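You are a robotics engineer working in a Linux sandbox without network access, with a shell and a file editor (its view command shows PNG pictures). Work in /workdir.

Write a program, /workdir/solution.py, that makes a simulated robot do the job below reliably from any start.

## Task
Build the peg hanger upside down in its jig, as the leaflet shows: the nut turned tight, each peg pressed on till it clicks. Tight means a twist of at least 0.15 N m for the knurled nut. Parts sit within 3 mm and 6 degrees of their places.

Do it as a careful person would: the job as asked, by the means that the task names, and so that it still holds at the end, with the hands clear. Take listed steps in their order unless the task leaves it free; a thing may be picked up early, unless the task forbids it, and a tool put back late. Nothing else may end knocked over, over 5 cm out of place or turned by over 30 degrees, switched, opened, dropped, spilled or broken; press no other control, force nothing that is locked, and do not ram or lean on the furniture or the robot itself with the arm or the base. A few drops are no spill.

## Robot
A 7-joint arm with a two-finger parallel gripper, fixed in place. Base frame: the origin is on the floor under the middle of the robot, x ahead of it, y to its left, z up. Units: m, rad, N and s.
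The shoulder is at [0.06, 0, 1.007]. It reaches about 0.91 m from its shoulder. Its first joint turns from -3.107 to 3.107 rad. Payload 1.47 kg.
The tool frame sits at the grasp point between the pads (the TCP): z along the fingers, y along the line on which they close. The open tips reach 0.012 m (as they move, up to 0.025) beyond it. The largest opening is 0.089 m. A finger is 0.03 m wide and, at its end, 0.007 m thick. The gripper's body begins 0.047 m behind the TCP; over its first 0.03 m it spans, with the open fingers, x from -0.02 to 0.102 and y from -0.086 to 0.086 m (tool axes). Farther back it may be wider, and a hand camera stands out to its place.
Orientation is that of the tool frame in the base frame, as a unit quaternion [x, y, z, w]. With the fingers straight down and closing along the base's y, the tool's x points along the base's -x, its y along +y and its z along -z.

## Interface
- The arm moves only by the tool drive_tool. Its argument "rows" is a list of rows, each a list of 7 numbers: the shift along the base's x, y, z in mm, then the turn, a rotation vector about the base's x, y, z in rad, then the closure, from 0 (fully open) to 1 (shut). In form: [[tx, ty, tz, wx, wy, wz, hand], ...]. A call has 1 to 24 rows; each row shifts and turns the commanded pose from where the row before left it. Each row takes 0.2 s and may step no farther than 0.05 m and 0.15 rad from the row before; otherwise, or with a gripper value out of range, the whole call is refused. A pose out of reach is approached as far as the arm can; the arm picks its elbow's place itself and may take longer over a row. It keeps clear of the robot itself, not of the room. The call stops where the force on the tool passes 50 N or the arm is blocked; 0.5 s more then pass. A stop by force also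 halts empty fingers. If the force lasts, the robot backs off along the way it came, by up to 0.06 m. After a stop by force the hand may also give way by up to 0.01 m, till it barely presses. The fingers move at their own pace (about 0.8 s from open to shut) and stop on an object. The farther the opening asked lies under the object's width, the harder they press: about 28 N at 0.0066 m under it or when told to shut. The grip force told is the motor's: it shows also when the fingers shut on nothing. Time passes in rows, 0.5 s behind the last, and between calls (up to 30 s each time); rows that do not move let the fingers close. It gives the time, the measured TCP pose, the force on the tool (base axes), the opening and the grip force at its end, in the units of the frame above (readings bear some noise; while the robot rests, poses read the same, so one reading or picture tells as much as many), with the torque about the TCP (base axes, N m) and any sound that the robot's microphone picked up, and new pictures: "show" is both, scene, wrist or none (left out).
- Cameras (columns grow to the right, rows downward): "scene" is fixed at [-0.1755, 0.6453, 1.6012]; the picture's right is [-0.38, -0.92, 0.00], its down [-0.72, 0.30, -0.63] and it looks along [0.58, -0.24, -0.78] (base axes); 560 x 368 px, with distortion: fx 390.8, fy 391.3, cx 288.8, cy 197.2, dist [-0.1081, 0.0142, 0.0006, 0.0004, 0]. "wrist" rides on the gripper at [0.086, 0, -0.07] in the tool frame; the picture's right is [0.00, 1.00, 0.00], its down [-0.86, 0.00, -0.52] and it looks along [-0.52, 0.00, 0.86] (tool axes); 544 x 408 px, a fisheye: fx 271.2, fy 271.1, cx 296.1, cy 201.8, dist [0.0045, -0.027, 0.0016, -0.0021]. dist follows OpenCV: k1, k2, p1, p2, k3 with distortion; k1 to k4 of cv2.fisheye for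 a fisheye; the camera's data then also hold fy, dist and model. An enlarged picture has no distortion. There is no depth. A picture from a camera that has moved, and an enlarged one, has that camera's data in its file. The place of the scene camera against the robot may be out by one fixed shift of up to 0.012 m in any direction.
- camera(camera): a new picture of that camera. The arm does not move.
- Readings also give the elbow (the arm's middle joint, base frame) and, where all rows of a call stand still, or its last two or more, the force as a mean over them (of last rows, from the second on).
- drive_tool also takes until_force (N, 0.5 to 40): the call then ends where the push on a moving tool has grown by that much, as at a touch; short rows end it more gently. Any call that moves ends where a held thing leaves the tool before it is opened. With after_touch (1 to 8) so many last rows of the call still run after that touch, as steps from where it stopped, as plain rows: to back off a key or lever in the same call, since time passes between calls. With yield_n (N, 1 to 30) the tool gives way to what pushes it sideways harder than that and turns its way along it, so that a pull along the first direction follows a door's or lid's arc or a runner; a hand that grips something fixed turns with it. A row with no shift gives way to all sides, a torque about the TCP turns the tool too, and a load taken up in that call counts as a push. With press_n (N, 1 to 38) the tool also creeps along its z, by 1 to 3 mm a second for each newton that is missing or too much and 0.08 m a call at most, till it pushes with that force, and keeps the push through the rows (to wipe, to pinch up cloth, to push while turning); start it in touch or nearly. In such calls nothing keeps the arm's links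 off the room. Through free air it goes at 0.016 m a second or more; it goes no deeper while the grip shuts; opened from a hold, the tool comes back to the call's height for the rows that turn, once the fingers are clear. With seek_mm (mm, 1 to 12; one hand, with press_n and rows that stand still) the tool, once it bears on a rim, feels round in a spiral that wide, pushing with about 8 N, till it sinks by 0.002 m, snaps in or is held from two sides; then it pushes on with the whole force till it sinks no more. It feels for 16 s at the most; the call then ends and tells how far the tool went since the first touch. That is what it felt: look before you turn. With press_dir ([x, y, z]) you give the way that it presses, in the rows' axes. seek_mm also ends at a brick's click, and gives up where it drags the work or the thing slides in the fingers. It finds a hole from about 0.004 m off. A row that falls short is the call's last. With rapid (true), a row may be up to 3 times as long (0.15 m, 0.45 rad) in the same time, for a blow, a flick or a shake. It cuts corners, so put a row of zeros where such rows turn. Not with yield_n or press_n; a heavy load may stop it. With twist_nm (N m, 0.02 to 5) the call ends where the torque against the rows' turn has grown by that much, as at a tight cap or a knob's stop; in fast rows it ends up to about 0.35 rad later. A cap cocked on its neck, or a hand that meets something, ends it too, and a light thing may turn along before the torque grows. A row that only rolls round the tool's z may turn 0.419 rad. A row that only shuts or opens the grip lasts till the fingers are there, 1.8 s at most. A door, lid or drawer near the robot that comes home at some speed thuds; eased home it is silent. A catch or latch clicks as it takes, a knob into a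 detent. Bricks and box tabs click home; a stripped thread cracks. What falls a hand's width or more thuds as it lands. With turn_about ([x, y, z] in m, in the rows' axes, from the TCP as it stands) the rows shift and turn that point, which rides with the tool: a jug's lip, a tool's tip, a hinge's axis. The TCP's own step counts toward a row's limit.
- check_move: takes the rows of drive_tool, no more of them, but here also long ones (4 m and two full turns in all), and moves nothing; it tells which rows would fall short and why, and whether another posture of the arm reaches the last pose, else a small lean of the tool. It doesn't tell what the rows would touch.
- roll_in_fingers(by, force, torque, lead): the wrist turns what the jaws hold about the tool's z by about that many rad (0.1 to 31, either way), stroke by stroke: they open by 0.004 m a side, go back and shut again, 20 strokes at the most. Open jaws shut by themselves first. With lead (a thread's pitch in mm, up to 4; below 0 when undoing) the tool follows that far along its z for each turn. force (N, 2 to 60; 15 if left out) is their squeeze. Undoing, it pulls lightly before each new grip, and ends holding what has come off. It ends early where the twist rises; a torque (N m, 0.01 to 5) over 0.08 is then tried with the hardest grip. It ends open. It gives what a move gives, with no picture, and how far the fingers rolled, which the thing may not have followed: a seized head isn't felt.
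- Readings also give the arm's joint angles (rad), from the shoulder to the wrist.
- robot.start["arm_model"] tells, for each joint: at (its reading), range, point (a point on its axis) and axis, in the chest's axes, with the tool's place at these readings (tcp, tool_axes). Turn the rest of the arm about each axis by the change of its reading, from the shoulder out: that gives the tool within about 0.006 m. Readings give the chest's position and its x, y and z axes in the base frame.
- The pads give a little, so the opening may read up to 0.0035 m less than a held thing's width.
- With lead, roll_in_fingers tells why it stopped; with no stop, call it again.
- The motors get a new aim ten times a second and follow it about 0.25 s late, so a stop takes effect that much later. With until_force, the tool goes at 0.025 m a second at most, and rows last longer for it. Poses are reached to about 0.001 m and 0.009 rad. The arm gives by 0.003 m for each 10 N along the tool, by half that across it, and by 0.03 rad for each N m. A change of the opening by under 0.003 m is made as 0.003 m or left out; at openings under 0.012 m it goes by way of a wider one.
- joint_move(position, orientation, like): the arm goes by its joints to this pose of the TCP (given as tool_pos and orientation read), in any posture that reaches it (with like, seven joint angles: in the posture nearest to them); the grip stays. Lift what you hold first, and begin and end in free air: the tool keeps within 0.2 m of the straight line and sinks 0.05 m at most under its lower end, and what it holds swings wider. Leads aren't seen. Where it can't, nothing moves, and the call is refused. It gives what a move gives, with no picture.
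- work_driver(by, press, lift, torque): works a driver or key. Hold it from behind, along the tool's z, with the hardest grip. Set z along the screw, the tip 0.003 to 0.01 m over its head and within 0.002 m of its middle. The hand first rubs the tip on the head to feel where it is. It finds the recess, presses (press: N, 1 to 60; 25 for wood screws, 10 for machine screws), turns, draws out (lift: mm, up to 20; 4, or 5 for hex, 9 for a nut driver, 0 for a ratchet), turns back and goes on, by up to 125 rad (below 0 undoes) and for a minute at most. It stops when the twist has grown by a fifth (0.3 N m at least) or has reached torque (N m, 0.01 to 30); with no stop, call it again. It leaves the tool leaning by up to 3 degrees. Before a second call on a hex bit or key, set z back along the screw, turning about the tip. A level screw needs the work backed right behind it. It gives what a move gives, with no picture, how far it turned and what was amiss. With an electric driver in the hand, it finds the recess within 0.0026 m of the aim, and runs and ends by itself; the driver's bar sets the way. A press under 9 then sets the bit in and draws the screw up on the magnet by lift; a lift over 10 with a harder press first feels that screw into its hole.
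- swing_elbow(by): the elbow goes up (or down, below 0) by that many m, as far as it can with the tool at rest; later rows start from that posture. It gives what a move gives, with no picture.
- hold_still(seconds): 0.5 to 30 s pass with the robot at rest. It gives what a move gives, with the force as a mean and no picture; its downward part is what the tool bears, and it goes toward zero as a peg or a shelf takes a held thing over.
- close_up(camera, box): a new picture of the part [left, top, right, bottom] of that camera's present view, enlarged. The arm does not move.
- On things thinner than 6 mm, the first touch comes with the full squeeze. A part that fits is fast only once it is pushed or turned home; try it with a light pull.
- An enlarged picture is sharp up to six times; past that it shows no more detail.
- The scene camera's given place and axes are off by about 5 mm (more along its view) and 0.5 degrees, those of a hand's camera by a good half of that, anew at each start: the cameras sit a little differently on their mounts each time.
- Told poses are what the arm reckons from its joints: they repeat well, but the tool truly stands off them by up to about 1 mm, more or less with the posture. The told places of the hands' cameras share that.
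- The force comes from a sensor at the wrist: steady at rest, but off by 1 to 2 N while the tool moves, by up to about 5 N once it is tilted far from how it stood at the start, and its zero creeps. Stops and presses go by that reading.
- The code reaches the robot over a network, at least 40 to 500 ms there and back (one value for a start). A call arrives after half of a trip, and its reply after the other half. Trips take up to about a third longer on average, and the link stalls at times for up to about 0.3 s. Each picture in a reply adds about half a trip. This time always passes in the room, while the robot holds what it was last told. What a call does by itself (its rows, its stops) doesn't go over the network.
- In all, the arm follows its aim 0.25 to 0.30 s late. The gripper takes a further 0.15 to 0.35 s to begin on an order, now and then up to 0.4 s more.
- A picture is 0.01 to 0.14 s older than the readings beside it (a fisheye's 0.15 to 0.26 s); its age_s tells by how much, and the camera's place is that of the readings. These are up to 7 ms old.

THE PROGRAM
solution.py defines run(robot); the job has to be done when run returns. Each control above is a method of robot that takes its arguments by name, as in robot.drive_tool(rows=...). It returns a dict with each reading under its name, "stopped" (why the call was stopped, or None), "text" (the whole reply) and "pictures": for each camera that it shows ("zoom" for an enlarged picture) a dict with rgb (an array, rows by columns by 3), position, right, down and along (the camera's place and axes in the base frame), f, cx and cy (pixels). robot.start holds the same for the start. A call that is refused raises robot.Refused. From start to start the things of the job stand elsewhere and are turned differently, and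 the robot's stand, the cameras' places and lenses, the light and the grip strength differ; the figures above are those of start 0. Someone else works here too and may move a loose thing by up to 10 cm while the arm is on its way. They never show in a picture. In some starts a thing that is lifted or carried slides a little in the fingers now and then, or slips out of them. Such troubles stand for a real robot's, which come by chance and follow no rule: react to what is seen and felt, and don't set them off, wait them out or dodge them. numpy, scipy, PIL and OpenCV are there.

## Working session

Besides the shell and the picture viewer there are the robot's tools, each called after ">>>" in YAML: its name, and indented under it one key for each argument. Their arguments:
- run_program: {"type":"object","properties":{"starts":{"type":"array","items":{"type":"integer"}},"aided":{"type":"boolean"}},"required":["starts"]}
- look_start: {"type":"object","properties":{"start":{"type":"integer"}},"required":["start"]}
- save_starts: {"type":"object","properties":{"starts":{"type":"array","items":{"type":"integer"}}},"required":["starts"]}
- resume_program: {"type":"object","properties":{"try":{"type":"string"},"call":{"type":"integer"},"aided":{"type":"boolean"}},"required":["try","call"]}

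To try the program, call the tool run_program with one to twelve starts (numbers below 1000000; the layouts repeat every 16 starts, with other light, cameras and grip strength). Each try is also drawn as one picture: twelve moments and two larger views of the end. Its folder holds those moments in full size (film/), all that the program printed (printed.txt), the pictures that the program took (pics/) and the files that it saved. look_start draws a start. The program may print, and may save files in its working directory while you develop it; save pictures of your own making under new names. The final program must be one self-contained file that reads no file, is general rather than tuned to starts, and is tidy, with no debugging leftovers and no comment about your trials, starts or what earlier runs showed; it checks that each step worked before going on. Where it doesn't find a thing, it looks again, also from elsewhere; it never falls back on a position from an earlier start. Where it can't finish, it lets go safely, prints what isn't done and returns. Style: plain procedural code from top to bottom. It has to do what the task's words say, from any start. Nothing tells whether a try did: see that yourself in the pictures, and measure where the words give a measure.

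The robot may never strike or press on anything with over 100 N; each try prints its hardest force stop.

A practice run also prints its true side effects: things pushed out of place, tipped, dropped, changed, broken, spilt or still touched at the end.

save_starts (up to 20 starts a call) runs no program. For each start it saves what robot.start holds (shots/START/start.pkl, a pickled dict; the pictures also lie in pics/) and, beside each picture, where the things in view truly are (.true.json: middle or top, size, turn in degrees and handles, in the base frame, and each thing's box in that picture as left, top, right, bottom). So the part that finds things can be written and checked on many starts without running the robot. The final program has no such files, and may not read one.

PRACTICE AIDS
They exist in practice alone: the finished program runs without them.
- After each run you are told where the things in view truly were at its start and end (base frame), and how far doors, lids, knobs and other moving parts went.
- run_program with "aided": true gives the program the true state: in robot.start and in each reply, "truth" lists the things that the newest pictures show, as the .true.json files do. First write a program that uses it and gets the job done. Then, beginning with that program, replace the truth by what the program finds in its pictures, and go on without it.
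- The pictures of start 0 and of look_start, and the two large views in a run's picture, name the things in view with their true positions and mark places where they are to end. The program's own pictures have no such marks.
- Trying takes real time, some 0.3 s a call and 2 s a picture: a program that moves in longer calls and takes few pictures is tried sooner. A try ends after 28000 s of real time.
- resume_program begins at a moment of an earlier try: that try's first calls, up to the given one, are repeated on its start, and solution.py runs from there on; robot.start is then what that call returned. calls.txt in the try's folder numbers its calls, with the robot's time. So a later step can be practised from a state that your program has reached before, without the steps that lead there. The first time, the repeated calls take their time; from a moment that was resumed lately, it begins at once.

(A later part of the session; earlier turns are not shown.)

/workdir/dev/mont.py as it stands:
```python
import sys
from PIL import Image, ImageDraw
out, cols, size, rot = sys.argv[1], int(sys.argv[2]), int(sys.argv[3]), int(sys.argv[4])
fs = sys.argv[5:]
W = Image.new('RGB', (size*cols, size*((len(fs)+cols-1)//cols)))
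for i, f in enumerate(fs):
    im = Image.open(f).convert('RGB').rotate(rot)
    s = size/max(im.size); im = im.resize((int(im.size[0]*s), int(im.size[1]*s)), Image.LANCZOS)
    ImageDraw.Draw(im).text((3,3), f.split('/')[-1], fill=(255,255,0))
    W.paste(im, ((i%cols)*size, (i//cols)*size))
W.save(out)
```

```bash
cd /workdir; cat runs/006_start5/printed.txt; ls runs/006_start5
```

```text
[0.2731 0.2232 1.168 ]
err [ 0.1  0.  -0.3] [-0.0047  0.0042 -0.0011] [0.546, -0.154, -0.473, 2.395, -0.096, 0.892, -2.201]
err [ 0.7 -0.2  0.5] [-0.0034  0.003  -0.002 ] [0.398, -0.145, -0.33, 2.395, -0.065, 0.888, -0.656]
err [-0.8  0.6  0.4] [-0.0045 -0.0003  0.0033] [0.262, -0.145, -0.192, 2.4, -0.042, 0.885, 0.895]
err [0.6 0.  0.9] [-0.0015  0.0037 -0.002 ] [0.129, -0.136, -0.066, 2.393, -0.012, 0.89, 2.445]
err [-0.4  0.4 -0.9] [-0.003  -0.0034  0.0043] [0.169, 0.01, -0.017, 2.238, -0.005, 0.89, 2.524]
err [ 0.2 -0.   0.9] [ 0.0026  0.0011 -0.0011] [0.339, -0.267, -0.15, 2.519, -0.045, 0.888, 1.025]
err [ 0.5 -0.4 -0.5] [-0.0022 -0.0052 -0.002 ] [0.463, -0.33, -0.497, 2.543, -0.201, 0.895, -0.654]
err [ 0.2 -0.2 -0.4] [-0.0055  0.0023  0.0052] [0.642, -0.007, -0.681, 2.251, -0.012, 0.897, -2.377]
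err [-0.7  0.  -0.6] [ 0.0011 -0.0026 -0.0037] [0.714, -0.319, -0.572, 2.159, -0.18, 1.257, -2.117]
err [ 0.6 -0.2  0.1] [0.     0.     0.0025] [0.469, -0.278, -0.363, 2.154, -0.103, 1.25, -0.621]
err [ 0.9  0.1 -0.4] [ 0.0018 -0.0008  0.0026] [0.258, -0.262, -0.175, 2.157, -0.045, 1.243, 0.901]
err [-0.7 -0.1 -0.2] [ 0.0037  0.0015 -0.0046] [0.112, -0.26, -0.047, 2.159, -0.009, 1.244, 2.445]
err [0.2 0.1 0.3] [ 0.0034 -0.003   0.0069] [-0.131, 0.375, -0.265, 1.918, 0.133, 0.864, 1.901]
err [0.4 0.2 0.4] [-0.0018  0.0008 -0.0011] [-0.333, 0.365, -0.044, 1.916, 0.019, 0.862, 0.415]
err [ 0.4 -0.1  0.6] [-0.003  -0.0034 -0.0001] [-0.538, 0.368, 0.18, 1.92, -0.087, 0.857, -1.086]
err [ 0.3 -0.3 -0.8] [-0.0047  0.0042 -0.0011] [-0.747, 0.4, 0.412, 1.909, -0.211, 0.878, -2.567]
err [-0.3  0.4  0. ] [ 0.0028 -0.      0.0009] [-0.698, 0.377, 0.272, 1.791, -0.113, 0.991, -1.925]
err [ 0.1 -0.6  0.2] [ 0.      0.     -0.0016] [-0.51, 0.168, 0.101, 2.07, -0.023, 0.908, -0.396]
err [ 0.6 -0.3 -0.3] [ 0.0028  0.     -0.0039] [-0.274, 0.258, -0.014, 1.946, 0.007, 0.939, 1.271]
err [-0.4  0.1  0.3] [ 0.0003  0.0045 -0.0001] [-0.403, 0.501, -0.15, 1.712, 0.087, 0.937, 1.782]
err [-0.4  0.2  0.6] [0.0026 0.0011 0.0033] [-0.649, 0.499, 0.138, 1.716, -0.079, 0.935, 0.314]
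err [-0.6 -0.1 -0.7] [0.0019 0.0008 0.0025] [-0.857, 0.527, 0.384, 1.714, -0.232, 0.946, -1.157]
err [0.7 0.3 0.5] [-0.0034 -0.0029 -0.0011] [-1.087, 0.602, 0.675, 1.702, -0.438, 0.99, -2.594]
err [ 0.1 -0.4  0.4] [0.     0.     0.0052] [-1.3, 0.246, 0.798, 2.117, -0.23, 0.864, -2.712]
err [ 0.3 -0.1  0.1] [ 0.0034 -0.003  -0.002 ] [-1.124, 0.209, 0.611, 2.122, -0.157, 0.852, -1.189]
err [ 0.3 -0.4  0.1] [-0.0034 -0.0029  0.0052] [-0.92, 0.187, 0.4, 2.126, -0.099, 0.843, 0.335]
err [ 0.  -0.3  0.3] [ 0.0019  0.0008 -0.002 ] [-0.81, 0.18, 0.284, 2.122, -0.065, 0.848, 1.887]
err [ 0.  -0.2  0.5] [ 0.0008 -0.0018  0.0009] [-0.759, -0.131, 0.319, 2.48, 0.061, 0.785, 1.873]
err [ 0.1 -0.1 -0.8] [0.0014 0.0014 0.0033] [-0.689, -0.124, 0.25, 2.478, 0.045, 0.787, 1.093]
err [0.  0.  0.4] [ 0.004   0.002  -0.0036] [-0.559, -0.124, 0.119, 2.478, 0.024, 0.791, -0.456]
err [ 0.  -0.3  0.6] [ 0.0042 -0.0014 -0.0008] [-0.428, -0.126, -0.012, 2.48, 0.005, 0.787, -2.014]
err [ 0.  -0.1  0.4] [-0.0019 -0.0008 -0.0011] [-0.494, 0.216, 0.161, 2.021, -0.194, 1.388, -0.244]
err [ 0.5  0.2 -0.8] [-0.0026 -0.0037 -0.001 ] [0.119, 0.12, 0.569, 2.251, -0.098, 0.791, -2.089]
err [-0.8 -0.1  0.8] [ 0.0042 -0.0014 -0.0022] [0.204, 0.106, 0.48, 2.258, -0.065, 0.785, -0.841]
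err [ 1.  -0.1  0. ] [0.004  0.     0.0044] [0.302, 0.108, 0.379, 2.253, -0.051, 0.785, 0.707]
err [-0.3  0.4 -0.2] [-0.0014  0.0042 -0.0038] [0.403, 0.106, 0.281, 2.248, -0.038, 0.796, 2.281]
err [ 0.   0.3 -0.1] [ 0.0014 -0.0042  0.0004] [0.466, 0.204, 0.305, 2.129, -0.087, 0.815, 2.395]
err [-1.  -0.8 -0.1] [-0.002  -0.004  -0.0016] [0.365, -0.019, 0.391, 2.398, 0.005, 0.761, 0.752]
err [ 0.6  0.1 -0.3] [ 0.     -0.0028  0.002 ] [0.288, 0.014, 0.302, 2.361, -0.007, 0.766, -0.981]
[0.3, 0, 0] [ 0.2 -0.1  0.5] [0.707, 0.708, 0.001, 0.001] 136.7
[0.3, 0, 0] [ 1.  -0.4  0.2] [0.707, 0.708, 0.001, 0.001] 137.6
[0.3, 0, 0] [ 0.   0.1 -0.1] [0.707, 0.708, 0.001, 0.001] 138.5
[0, 0, 0] [0. 0. 0.] [0.707, 0.708, 0.001, 0.001] 139.5
[0, 0.5, 0] [0.4 1.1 0. ] [0.707, 0.708, 0.001, 0.001] 140.4
[0, -0.5, 0] [-0.4 -1.3  0. ] [0.707, 0.708, 0.001, 0.001] 141.3
[0, 0, 0.5] [ 0.   0.1 -0.1] [0.707, 0.708, 0.001, 0.001] 142.3
[0, 0, -0.5] [0. 0. 0.] [0.707, 0.708, 0.001, 0.001] 143.2
[0, 0, 0] [0. 0. 0.] [0.707, 0.708, 0.001, 0.001] 144.2
[-1, 0, 0] [-1.1  0.7  0.1] [0.707, 0.708, 0.001, 0.001] 145.1
[20, 0, 0] [20.6 -0.6 -0.3] [0.707, 0.708, 0.001, 0.001] 146.0
[-20, 0, 0] [-20.7   0.2   0. ] [0.707, 0.708, 0.001, 0.001] 147.0
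[0, 0, 0] [0.2 0.1 0. ] [0.707, 0.708, 0.001, 0.001] 147.9
calls.txt
data.pkl
film
film.png
pics
printed.txt
solution.py
```

```bash
cd /workdir; F=($(ls runs/006_start5/pics/*zoom.png)); echo ${#F[@]}; python3 dev/mont.py pics/a.png 4 480 0 ${F[0]} ${F[4]} ${F[8]} ${F[9]} ${F[27]} ${F[28]} ${F[29]} ${F[31]} ${F[32]} ${F[33]} ${F[34]} ${F[36]}; cat runs/006_start5/pics/$(basename ${F[0]} .png).json; ls runs/006_start5/pics | head -20
```

```text
39
{"position": [0.3999, 0.0874, 0.9692], "right": [0.7184, 0.6956, -0.0059], "down": [0.597, -0.6123, 0.5183], "along": [0.3569, -0.3759, -0.8552], "f": 1033.7, "cx": 272.3, "cy": 241.8, "age_s": 0.163}000_scene.json
000_scene.png
000_wrist.json
000_wrist.png
003_zoom.json
003_zoom.png
006_zoom.json
006_zoom.png
008_zoom.json
008_zoom.png
011_zoom.json
011_zoom.png
013_zoom.json
013_zoom.png
016_zoom.json
016_zoom.png
018_zoom.json
018_zoom.png
021_zoom.json
021_zoom.png
```

View /workdir/pics/a.png

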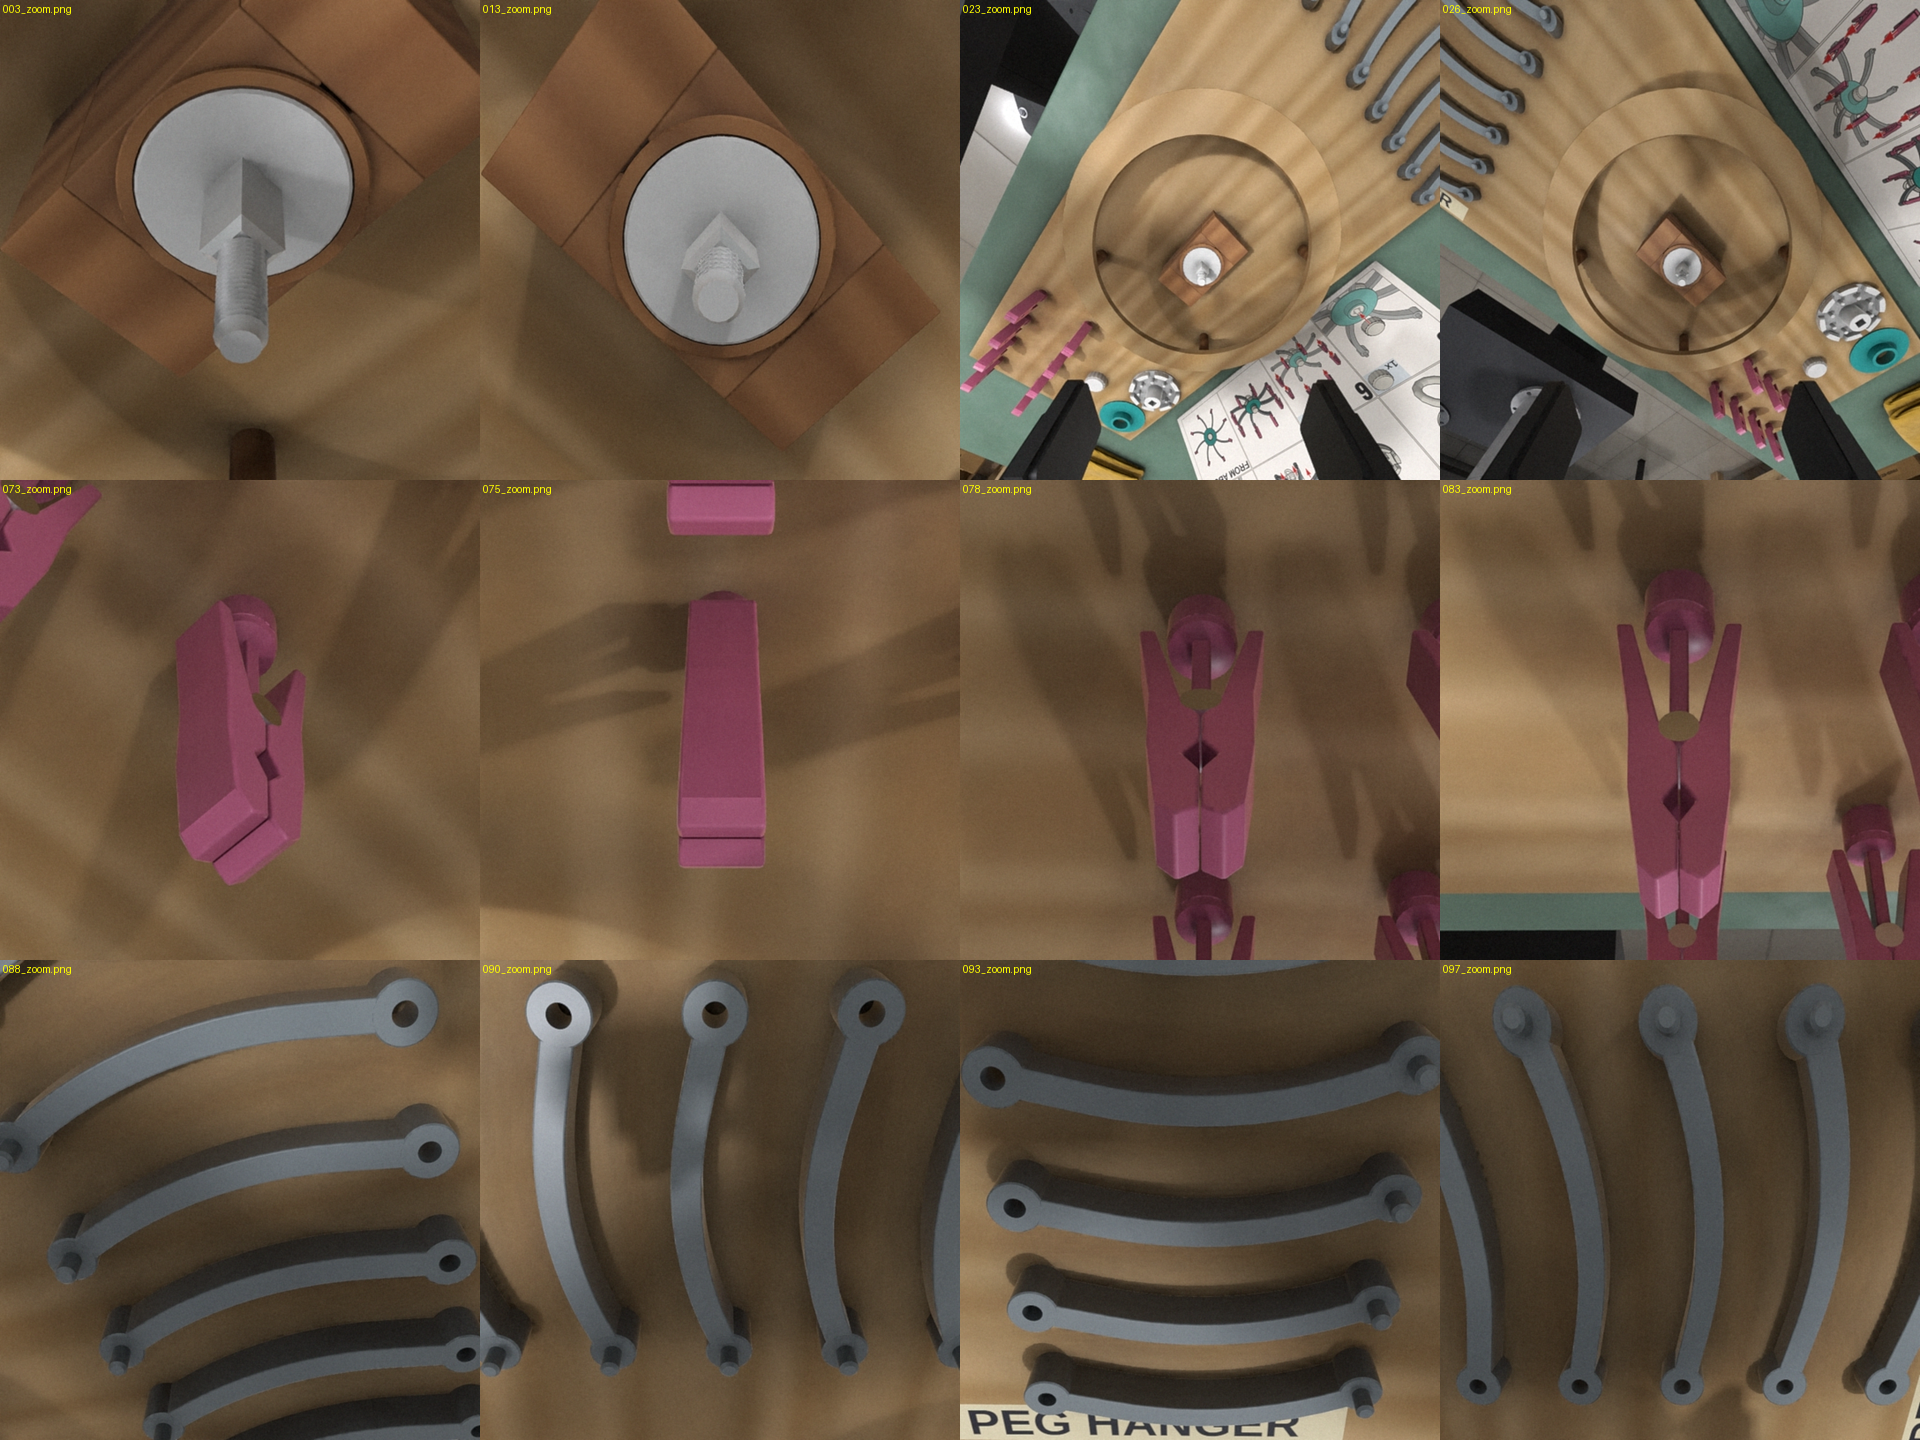

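```bash
cd /workdir; cat > dev/ortho.py <<'EOF'
import pickle, numpy as np, cv2
D=pickle.load(open('runs/006_start5/data.pkl','rb'))
def proj(cam,P):
    P=P-cam['position']*1000
    z=P@cam['along']
    return np.stack([cam['f']*(P@cam['right'])/z+cam['cx'],cam['f']*(P@cam['down'])/z+cam['cy']],-1)
def ortho(cam,c,half,ax=((1,0,0),(0,-1,0)),n=640):
    g=np.linspace(-half,half,n)
    P=np.array(c)+g[None,:,None]*np.array(ax[0])+g[:,None,None]*np.array(ax[1])
    uv=proj(cam,P).astype(np.float32)
    im=cv2.remap(cam['rgb'],uv[...,0],uv[...,1],cv2.INTER_CUBIC)
    im=(255*(im/255.)**0.7).astype(np.uint8)
    st=5 if half<45 else 10 if half<100 else 20
    ov=im.copy()
    for k in range(-(int(half)//st)*st,int(half)+1,st):
        p=int(round((k+half)/(2*half)*(n-1)))
        cv2.line(ov,(p,0),(p,n),(255,255,0),1);cv2.line(ov,(0,p),(n,p),(255,255,0),1)
        cv2.putText(im,str(k),(p+1,10),0,0.35,(255,255,255));cv2.putText(im,str(-k),(0,p-1),0,0.35,(255,255,255))
    return cv2.addWeighted(im,.75,ov,.25,0)
if __name__=='__main__':
    print([(i,d['name']) for i,d in enumerate(D)])
    ims=[ortho(D[17]['pic'],(562,-197,777),48),ortho(D[33]['pic'],(414,286,775),62),ortho(D[31]['pic'],(405,-165,796),40,((0,1,0),(0,0,-1))),
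     ortho(D[31]['pic'],(419,-165,796),40,((0,1,0),(0,0,-1))),ortho(D[8]['pic'],(460,25,822),150),ortho(D[0]['pic'],(460,25,818),40)]
    cv2.imwrite('pics/a.png',np.vstack([np.hstack(ims[:3]),np.hstack(ims[3:])])[...,::-1])
EOF
python3 dev/ortho.py; python3 - <<'EOF'
import json,glob
for f in sorted(glob.glob('/workdir/shots/*/pics/*.true.json')):
    for t in json.load(open(f))['things']:
        if t['name'] in('hanger hook','knurled nut'): print(f,t)
EOF
```

```text
[(0, 'stem'), (1, 'stem'), (2, 'stem'), (3, 'stem'), (4, 'stem'), (5, 'stem'), (6, 'stem'), (7, 'stem'), (8, 'jig'), (9, 'jig'), (10, 'jig'), (11, 'jig'), (12, 'hub'), (13, 'hub'), (14, 'hub'), (15, 'hub'), (16, 'hub'), (17, 'hub'), (18, 'hub'), (19, 'disc'), (20, 'disc'), (21, 'disc'), (22, 'disc'), (23, 'nut'), (24, 'nut'), (25, 'nut'), (26, 'nut'), (27, 'peg'), (28, 'peg'), (29, 'peg'), (30, 'peg'), (31, 'peg'), (32, 'arm'), (33, 'arm'), (34, 'arm'), (35, 'arm'), (36, 'arm'), (37, 'arm'), (38, 'arm')]
```

View /workdir/pics/a.png

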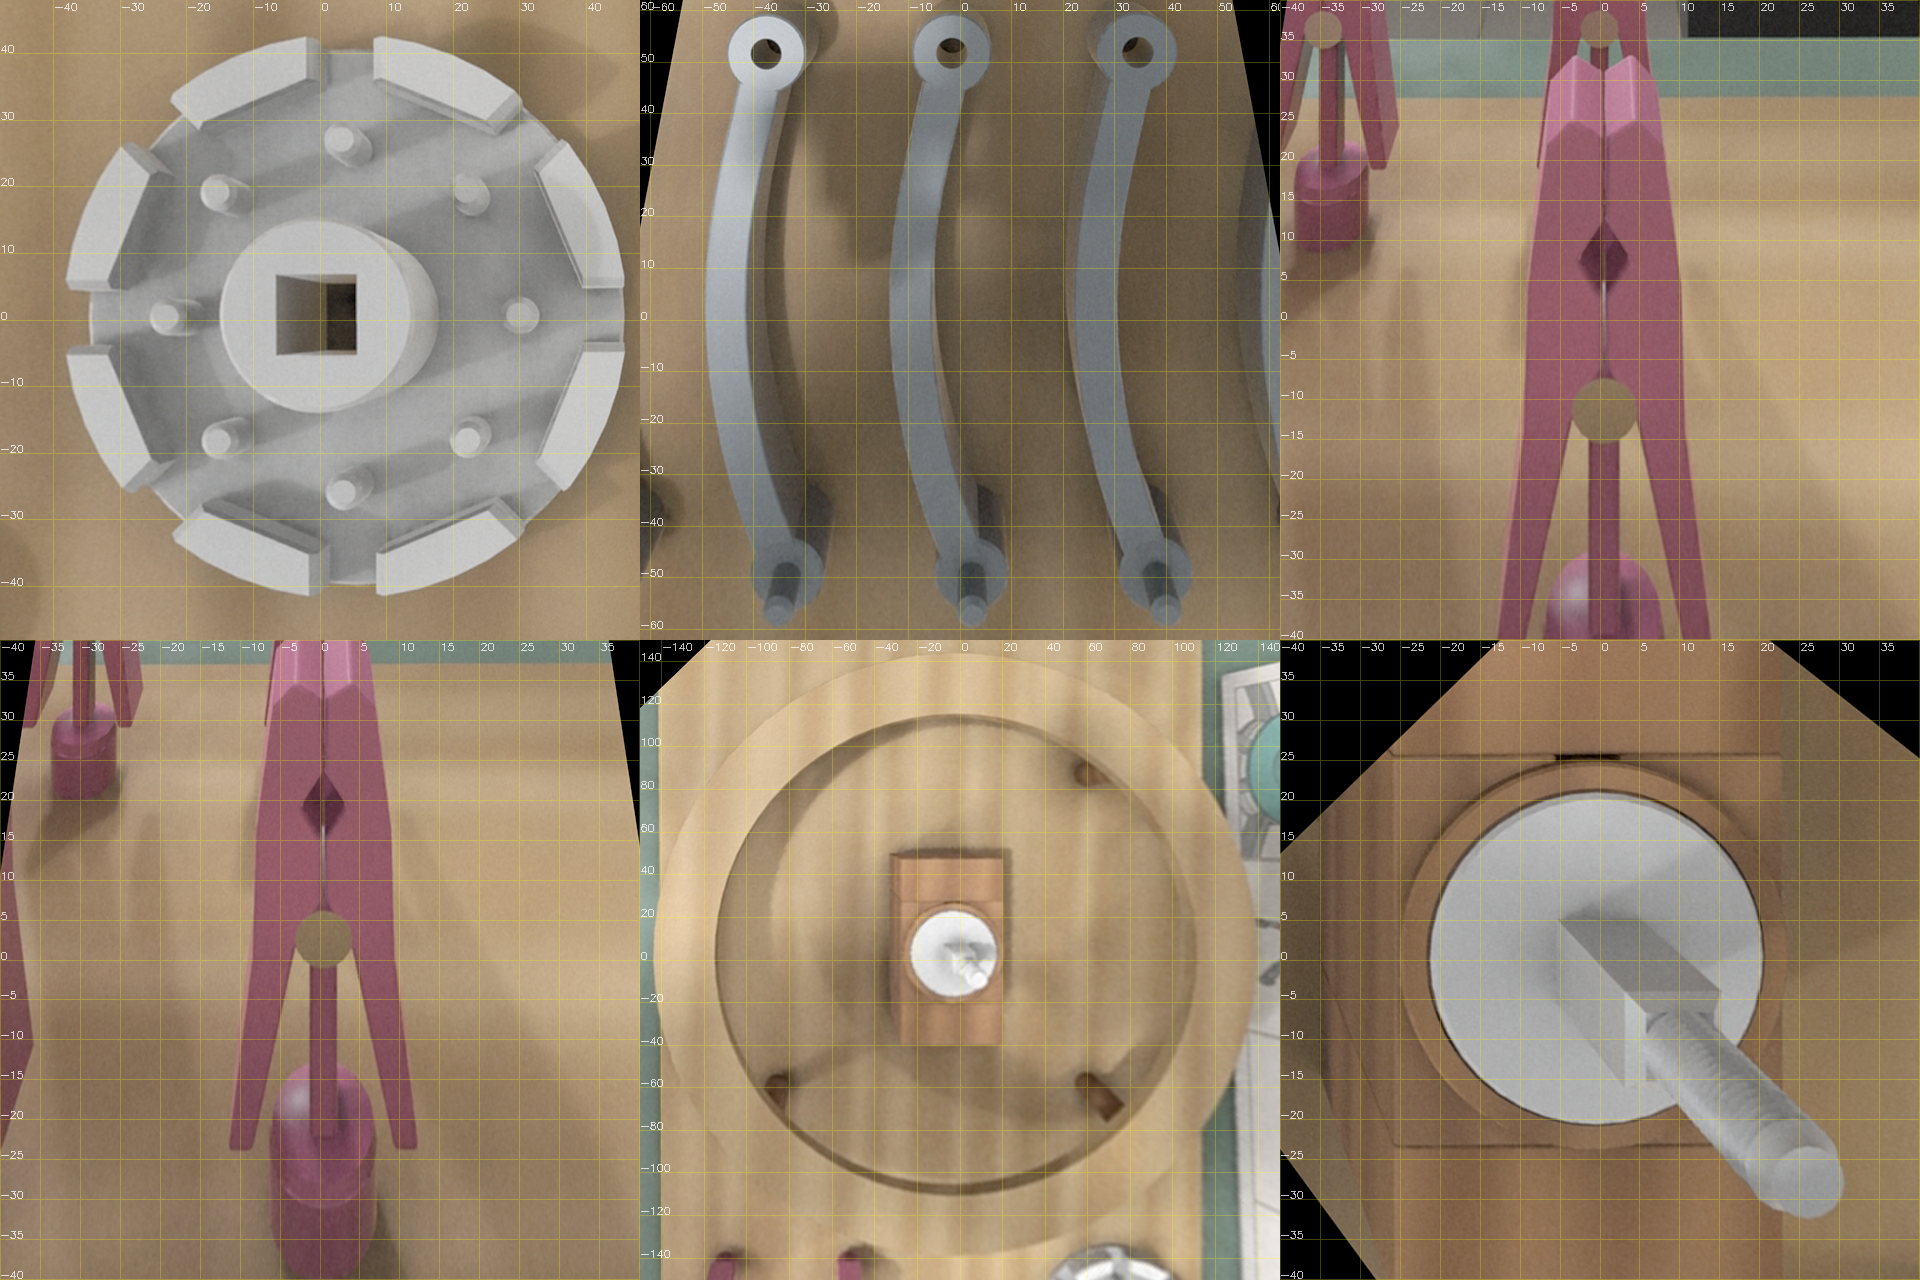

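```bash
cd /workdir; cat > dev/fw.py <<'EOF'
import numpy as np, cv2
from scipy.spatial.transform import Rotation as Rot

def pose(p=(0,0,0), turn=(0,0,0)):
    T=np.eye(4); T[:3,:3]=Rot.from_rotvec(turn).as_matrix(); T[:3,3]=p; return T
def apply(T,P): return P@T[:3,:3].T+T[:3,3]
inv=np.linalg.inv

def lathe(profile, at=(0,0), n=24):
    a=np.arange(n)*2*np.pi/n
    return np.array([np.c_[at[0]+r*np.cos(a), at[1]+r*np.sin(a), np.full(n,z)] for r,z in profile])
def stack(levels):
    return np.array([[(x1,-y,z),(x1,y,z),(x0,y,z),(x0,-y,z)] for x0,x1,y,z in levels],float)

def contains(quads, normals, P):
    # parity of crossings along a fixed ray
    d=np.array([0.137,0.291,0.947])
    den=normals@d; ok=np.abs(den)>1e-6
    q,n,den=quads[ok],normals[ok],den[ok]
    t=((n*q[:,0]).sum(1)[None]-P@n.T)/den
    hit=t>0
    for k in range(4):
        m=np.cross(q[:,(k+1)%4]-q[:,k],d)*np.sign(den)[:,None]
        hit&=(P@m.T-(m*q[:,k]).sum(1))<=1e-9
    return (hit*np.sign(den)).sum(1)>0.5

def build(grids, step=1.0, like=None):
    Q,N,A,B,N1,N2=[],[],[],[],[],[]
    for V in grids:
        W=np.roll(V,-1,1)
        q=np.stack([V[:-1],W[:-1],W[1:],V[1:]],2)
        n=np.cross(q[:,:,2]-q[:,:,0],q[:,:,3]-q[:,:,1]); n/=np.linalg.norm(n,axis=2,keepdims=True)+1e-12
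        Q.append(q.reshape(-1,4,3)); N.append(n.reshape(-1,3))
        for a,b,n1,n2 in ((V[1:-1],W[1:-1],n[:-1],n[1:]),(V[:-1],V[1:],np.roll(n,1,1),n)):
            for L,x in zip((A,B,N1,N2),(a,b,n1,n2)): L.append(x.reshape(-1,3))
    Q,N,A,B,N1,N2=map(np.concatenate,(Q,N,A,B,N1,N2))
    L=np.linalg.norm(B-A,axis=1)
    if like is None:
        cnt=np.where((L>0.05)&((N1*N2).sum(1)<0.9999),np.maximum(1,np.round(L/step)),0).astype(int)
        e=np.repeat(np.arange(len(L)),cnt); s=np.concatenate([(np.arange(c)+.5)/c for c in cnt if c])
        P=A[e]+s[:,None]*(B-A)[e]
        k=~contains(Q,N,P+0.15*N1[e]-0.05*N2[e])&~contains(Q,N,P+0.15*N2[e]-0.05*N1[e])
        e,s=e[k],s[k]
    else: e,s=like['e'],like['s']
    return dict(quads=Q,normals=N,P=A[e]+s[:,None]*(B-A)[e],T=((B-A)/(L[:,None]+1e-9))[e],n1=N1[e],n2=N2[e],e=e,s=s)

def hidden(m, eye, P):
    q=m['quads']-eye; h=(m['normals']*q[:,0]).sum(1); k=h<0
    q,n,h=q[k],m['normals'][k],h[k]
    D=P-eye
    hit=(D@n.T)*(1-0.8/np.linalg.norm(D,axis=1))[:,None]<h
    for i in range(4): hit&=D@np.cross(q[:,i],q[:,(i+1)%4]).T<=1e-9
    return hit.any(1)

def visible(m, eye):
    D=m['P']-eye; D/=np.linalg.norm(D,axis=1,keepdims=True)
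    f1,f2=(D*m['n1']).sum(1),(D*m['n2']).sum(1)
    crease=(m['n1']*m['n2']).sum(1)<0.82
    k=np.flatnonzero(((f1<0)!=(f2<0))|(crease&(f1<0)&(f2<0)))
    return k[~hidden(m,eye,m['P'][k])]

def pix(v, C):
    return v['f']*C[...,:2]/C[...,2:]+[v['cx'],v['cy']]

def prep(rgb):
    x=np.log(cv2.GaussianBlur(rgb.astype(np.float32),(0,0),0.9)+12)
    l=x.mean(2)
    return np.dstack([l,1.5*(x[...,0]-x[...,2]),1.5*(x[...,0]+x[...,2]-2*x[...,1])/1.7])

def search(v, uv, nrm, L):
    s=np.arange(-L-2,L+2.1,0.5)
    tan=nrm[:,::-1]*[1,-1]
    prof=0
    for t in (-2,0,2):
        p=(uv[:,None]+s[None,:,None]*nrm[:,None]+t*tan[:,None]).astype(np.float32)
        prof=prof+cv2.remap(v['img'],p[...,0],p[...,1],cv2.INTER_LINEAR,borderMode=cv2.BORDER_REPLICATE)/3
    g=np.linalg.norm(prof[:,4:]-prof[:,:-4],axis=2); s=s[2:-2]
    c=g[:,1:-1]; peak=(c>=g[:,:-2])&(c>g[:,2:])
    sc=peak*np.minimum(c,0.15)**0.7*np.exp(-0.5*(s[1:-1]/(0.6*L))**2)*(1+0.3*np.minimum(c,1))
    j=sc.argmax(1); i=np.arange(len(j))
    a,b,d=g[i,j],g[i,j+1],g[i,j+2]
    off=s[j+1]+0.25*(a-d)/np.minimum(a-2*b+d,-1e-6)
    w=np.clip((b-0.02)/0.08,0,1)*(sc.max(1)>0)
    h,wd=v['img'].shape[:2]
    w*=(uv>3).all(1)&(uv<[wd-4,h-4]).all(1)
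    return np.where(w>0,off,0),w
EOF
cat > dev/measure.py <<'EOF'
import sys,pickle,json,os; sys.path.insert(0,'dev')
from fw import *
def rz(V,a): return apply(pose(turn=(0,0,a)),V)
def hook(d):
    s=d['sq']
    return [lathe([(0,-d['ft']),(d['fr'],-d['ft']),(d['fr'],-d['fc']),(d['fr']-d['fc'],0),(0,0)],n=48),
      stack([(-s,s,s,-1),(-s,s,s,d['sh']),(-s+d['sc'],s-d['sc'],s-d['sc'],d['sh']+d['sc2']),(0,0,0,d['sh']+d['sc2'])]),
      lathe([(d['tr'],d['sh']),(d['tr'],d['th']-d['tc']),(d['tt'],d['th']),(0,d['th'])])]
def hub(d):
    g=[lathe([(0,0),(d['R'],0),(d['R'],d['pt']),(d['br']-1,d['pt'])],n=64)]
    b=lathe([(d['br'],1),(d['br'],d['bh']-d['bc2']),(d['br']-d['bc'],d['bh']),(1,d['bh']),(1,1)],n=32)
    b[3:,:,:2]*=d['sq']/np.abs(b[3:,:,:2]).max(2,keepdims=True); g.append(b)
    for k in range(8):
        a=k*np.pi/4
        g.append(lathe([(d['pr'],1),(d['pr'],d['ph']-d['pc']),(d['ptr'],d['ph']),(0,d['ph'])],at=(d['pR']*np.cos(a),d['pR']*np.sin(a)),n=16))
        rings=[]
        for z,gap,ri in ((1,d['gap'],d['wi']),(d['wh']-d['wc'],d['gap'],d['wi']),(d['wh'],d['gap2'],d['wi2'])):
            t=np.arcsin(gap/d['R']); t=np.linspace(t-np.pi/8,np.pi/8-t,7)
            y=(ri*np.sin(np.pi/8)-gap)/np.cos(np.pi/8)
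            rings.append(np.vstack([np.c_[d['R']*np.cos(t),d['R']*np.sin(t),np.full(7,z)],[(ri,y,z),(ri,-y,z)]]))
        rings.append(np.tile(rings[-1].mean(0),(9,1)))
        g.append(rz(np.array(rings),a+np.pi/8))
    return g
def disc(d):
    return [lathe([(d['ri'],d['H']),(d['ri'],0),(d['R'],0),(d['R'],d['t']),(d['ro'],d['t']),(d['ro'],d['H']),(d['ri'],d['H']),(d['ri'],0)][1:],n=48)]
def nut(d):
    return [lathe([(0,0),(d['R'],0),(d['R'],d['H']-d['c']),(d['rt'],d['H']),(0,d['H'])],n=32)]
def arm(d):
    H=d['H']; s=np.linspace(0.04,0.96,24); x=s*d['L']
    f=lambda s:-s*(1-s)*(d['c0']+d['c1']*(2*s-1)+d['c2']*(2*s-1)**2+d['c3']*(2*s-1)**3)
    c=np.c_[x,f(s)]; t=np.c_[np.full(len(s),d['L']*2e-3),f(s+1e-3)-f(s-1e-3)]; t/=np.linalg.norm(t,axis=1,keepdims=True); n=t[:,::-1]*[-1,1]*d['w']
    bar=np.array([[(*(p-m),0),(*(p+m),0),(*(p+m),H),(*(p-m),H)] for p,m in zip(c,n)])
    return [bar,lathe([(d['hr'],0),(d['er'],0),(d['er'],H),(d['hr'],H),(d['hr'],0)]),
      lathe([(0,0),(d['tr'],0),(d['tr'],H),(d['sr'],H),(d['sr'],d['sh']-d['sc']),(d['st'],d['sh']),(0,d['sh'])],at=(d['L'],0))]
def peg(d):
    y=d['y']
    half=stack([((d['x0i']+d['x0'])/2,(d['x0i']+d['x0'])/2,0,d['z0']),(d['x0i'],d['x0'],y,d['z0']),(d['x1i'],d['x1'],y,d['z1']),(0.2,d['x1b'],y,d['z1']+5),(0.2,d['x2'],y,d['z2']),(0.2,d['x3'],y,d['z3']),(d['x4']-.2,d['x4']+.2,y,d['z4']),(d['x4'],d['x4'],0,d['z4'])])
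    return [half,rz(half,np.pi),lathe([(0,0),(d['sr'],0),(d['sr'],d['sh']),(d['nr'],d['sh2']),(d['nr'],d['z1']+2)])]
M=dict(stem=(hook,dict(fr=20,ft=3,fc=.5,sq=5.4,sh=19,sc=1.2,sc2=1.2,tr=4,th=46,tc=2,tt=3),[460,25,818,0]),
 hub=(hub,dict(R=42,pt=4,br=13,bh=33,bc=.5,bc2=1,sq=5.5,pr=2.6,ph=16,pc=1.,ptr=1.8,pR=26.5,gap=4.3,gap2=5.3,wi=35,wi2=36,wh=16,wc=1.5),[562,-197,761,0]),
 disc=(disc,dict(R=42,t=3,ro=17,ri=13.5,H=17),[562,-295,761,0]),
 nut=(nut,dict(R=15,H=16,c=1,rt=13.5),[478,-247,761,0]),
 arm=(arm,dict(H=14,L=100,c0=37,c1=3,c2=0,c3=0,w=4,hr=3,er=7.5,tr=7,sr=2.6,sh=22,sc=1,st=2),[415,336,761,-np.pi/2]),
 peg=(peg,dict(y=7,z0=13,x0i=9,x0=11.5,z1=36,x1i=3.5,x1=8.8,x1b=8.6,z2=50,x2=8.3,z3=68,x3=6.3,z4=70,x4=3,sr=6.5,sh=10,sh2=14,nr=1.8),[412,-165,761,np.pi/2]))
def load(fn):
    D=pickle.load(open(fn,'rb'))
    for d in D:
        p=d['pic']; C=np.eye(4); C[:3,:3]=np.c_[p['right'],p['down'],p['along']]; C[:3,3]=p['position']*1000
        T=np.eye(4); T[:3,:3]=Rot.from_quat(d['q']).as_matrix(); T[:3,3]=np.array(d['pos'])*1000
        d.update(f=p['f'],cx=p['cx'],cy=p['cy'],tool=T,told=inv(T)@C,img=prep(p['rgb']))
    return D
def cam(v,he):
    c=pose((86,0,-70)); return v['tool']@c@pose(he[:3],np.array(he[3:])*1e-2)@inv(c)@v['told']
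def solve(D,state,names,Ls,fixed=(),free_dims=True,free_he=True):
    keys=[('he',i) for i in range(6) if free_he]
    for n in names:
        keys+=[(n+'_p',i) for i in range(4) if not(i==3 and n in('disc','nut'))]
        if free_dims: keys+=[(n,k) for k in state[n] if (n,k) not in fixed]
    for L in Ls:
        H=np.eye(len(keys))*0.3; g=np.zeros(len(keys)); rep={}
        for n in names:
            fn=M[n][0]; m=build(fn(state[n]))
            alt={}
            for j,(a,k) in enumerate(keys):
                if a==n: alt[j]=build(fn({**state[n],k:state[n][k]+.01}),like=m)['P']
            def X(v,he,p): return inv(cam(v,he))@pose(p[:3],(0,0,p[3]*1e-2))
            for v in D:
                if v['name']!=n: continue
                he,p=np.array(state['he']),np.array(state[n+'_p'])
                T=X(v,he,p); k=visible(m,inv(T)[:3,3]); P=m['P'][k]
                uv=pix(v,apply(T,P)); t=pix(v,apply(T,P+.1*m['T'][k]))-uv; t/=np.linalg.norm(t,axis=1,keepdims=True)+1e-9; nr=t[:,::-1]*[1,-1]
                sc=np.median(apply(T,P)[:,2])/v['f']
                off,w=search(v,uv,nr,max(3,round(L/sc)))
                r=off*sc; w=w/(1+(r/(L*.35))**2)
                J=np.zeros((len(P),len(keys)))
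                for j,(a,i) in enumerate(keys):
                    if a=='he': u=pix(v,apply(X(v,he+.01*np.eye(6)[i],p),P))
                    elif a==n+'_p': u=pix(v,apply(X(v,he,p+.01*np.eye(4)[i]),P))
                    elif a==n: u=pix(v,apply(T,alt[j][k]))
                    else: continue
                    J[:,j]=((u-uv)*nr).sum(1)*sc/.01
                H+=J.T@(w[:,None]*J); g+=J.T@(w*r)
                v['uv']=uv; v['w']=w; rep.setdefault(n,[]).append(np.median(np.abs(r[w>0])))
        dx=np.linalg.solve(H,g)
        for (a,k),x in zip(keys,dx): state[a][k]+=float(x)
    print({n:np.round(r,2).tolist() for n,r in rep.items()})
def draw(D,idx,out='pics/a.png',cols=3):
    ims=[]
    for i in idx:
        v=D[i]; im=cv2.resize((255*(v['pic']['rgb']/255.)**.7).astype(np.uint8),(640,640),interpolation=cv2.INTER_CUBIC); s=640/544
        for (x,y),w in zip(v.get('uv',[]),v.get('w',[])): cv2.circle(im,(int(((x+.5)*s-.5)*16),int(((y+.5)*s-.5)*16)),12,(0,255,0) if w>.3 else (255,0,0),-1,cv2.LINE_AA,4)
        ims.append(im)
    while len(ims)%cols: ims.append(ims[0]*0)
    cv2.imwrite(out,np.vstack([np.hstack(ims[i:i+cols]) for i in range(0,len(ims),cols)])[...,::-1])
def show(state):
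    for k,v in state.items(): print(k,{a:round(b,2) for a,b in v.items()} if isinstance(v,dict) else np.round(v,2))
if __name__=='__main__':
    D=load('runs/006_start5/data.pkl')
    state={'he':[0]*6}
    for n,(f,d,p) in M.items(): state[n]=dict(d); state[n+'_p']=p[:3]+[p[3]*100]
    solve(D,state,['disc','nut'],[5,5,4,4,3,3,2,2],free_dims=False)
    solve(D,state,['disc','nut'],[2,2,1.5,1.5,1,1])
    for n in ['stem','hub','arm','peg']: 
        solve(D,state,[n],[3,3,2,2,2],free_dims=False,free_he=False)
        solve(D,state,[n],[2,2,1.5,1.5,1,1,1],free_he=False)
    solve(D,state,list(M),[1,1,.7,.7,.7,.5,.5])
    show(state); json.dump(state,open('dev/state.json','w'))
    draw(D,[0,12,19,23,27,33])
EOF
time python3 dev/measure.py
```

```text
{'disc': [0.19, 0.21, 0.11, 0.14], 'nut': [0.36, 0.57, 0.4, 0.6]}
{'disc': [0.12, 0.07, 0.06, 0.06], 'nut': [0.25, 0.48, 0.24, 0.37]}
{'stem': [0.25, 0.24, 0.27, 0.28, 0.36, 0.41, 0.41, 0.32]}
{'stem': [0.13, 0.1, 0.18, 0.13, 0.24, 0.3, 0.32, 0.28]}
{'hub': [0.54, 0.42, 0.41, 0.39, 0.5, 0.36, 0.53]}
{'hub': [0.2, 0.14, 0.11, 0.18, 0.39, 0.18, 0.29]}
{'arm': [0.3, 0.3, 0.33, 0.31, 0.28, 0.54, 0.29]}
{'arm': [0.09, 0.15, 0.12, 0.17, 0.21, 0.43, 0.13]}
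{'peg': [0.84, 0.7, 0.2, 0.88, 0.22]}
{'peg': [0.24, 0.18, 0.13, 0.1, 0.09]}
{'stem': [0.08, 0.1, 0.1, 0.08, 0.06, 0.06, 0.1, 0.05], 'hub': [0.14, 0.06, 0.07, 0.1, 0.13, 0.26, 0.09], 'disc': [0.16, 0.13, 0.09, 0.11], 'nut': [0.14, 0.13, 0.15, 0.21], 'arm': [0.07, 0.07, 0.08, 0.07, 0.14, 0.08, 0.32], 'peg': [0.1, 0.13, 0.12, 0.1, 0.11]}
he [-2.49  1.07  5.27  0.29 -0.64  0.43]
stem {'fr': 20.14, 'ft': -0.01, 'fc': -0.01, 'sq': 5.03, 'sh': 19.91, 'sc': 1.53, 'sc2': 1.91, 'tr': 4.03, 'th': 44.9, 'tc': 2.46, 'tt': 3.02}
stem_p [4.5989e+02 2.5210e+01 8.1858e+02 1.8000e-01]
hub {'R': 42.11, 'pt': 3.37, 'br': 13.12, 'bh': 32.67, 'bc': 0.05, 'bc2': 0.3, 'sq': 5.25, 'pr': 2.7, 'ph': 13.99, 'pc': 0.97, 'ptr': 2.76, 'pR': 26.12, 'gap': 4.25, 'gap2': 5.53, 'wi': 34.43, 'wi2': 34.86, 'wh': 13.04, 'wc': 1.72}
hub_p [ 5.6189e+02 -1.9673e+02  7.6035e+02  3.0000e-02]
disc {'R': 42.01, 't': 0.15, 'ro': 17.55, 'ri': 13.29, 'H': 14.6}
disc_p [ 562.09 -294.91  762.81    0.  ]
nut {'R': 15.78, 'H': 15.51, 'c': 1.49, 'rt': 13.5}
nut_p [ 477.76 -247.27  759.28    0.  ]
arm {'H': 13.17, 'L': 99.19, 'c0': 38.72, 'c1': 4.08, 'c2': -4.6, 'c3': 5.32, 'w': 4.05, 'hr': 2.76, 'er': 7.56, 'tr': 7.1, 'sr': 2.79, 'sh': 20.66, 'sc': 0.03, 'st': 2.61}
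arm_p [ 412.99  335.28  760.85 -153.84]
peg {'y': 5.81, 'z0': 14.49, 'x0i': 8.53, 'x0': 11.39, 'z1': 31.86, 'x1i': 4.93, 'x1': 9.21, 'x1b': 8.55, 'z2': 52.93, 'x2': 8.07, 'z3': 67.39, 'x3': 6.11, 'z4': 71.3, 'x4': 2.85, 'sr': 6.8, 'sh': 8.59, 'sh2': 11.06, 'nr': 1.72}
peg_p [ 411.87 -165.01  760.15  156.53]
real	0m10.149s
user	0m17.429s
sys	0m1.697s
```

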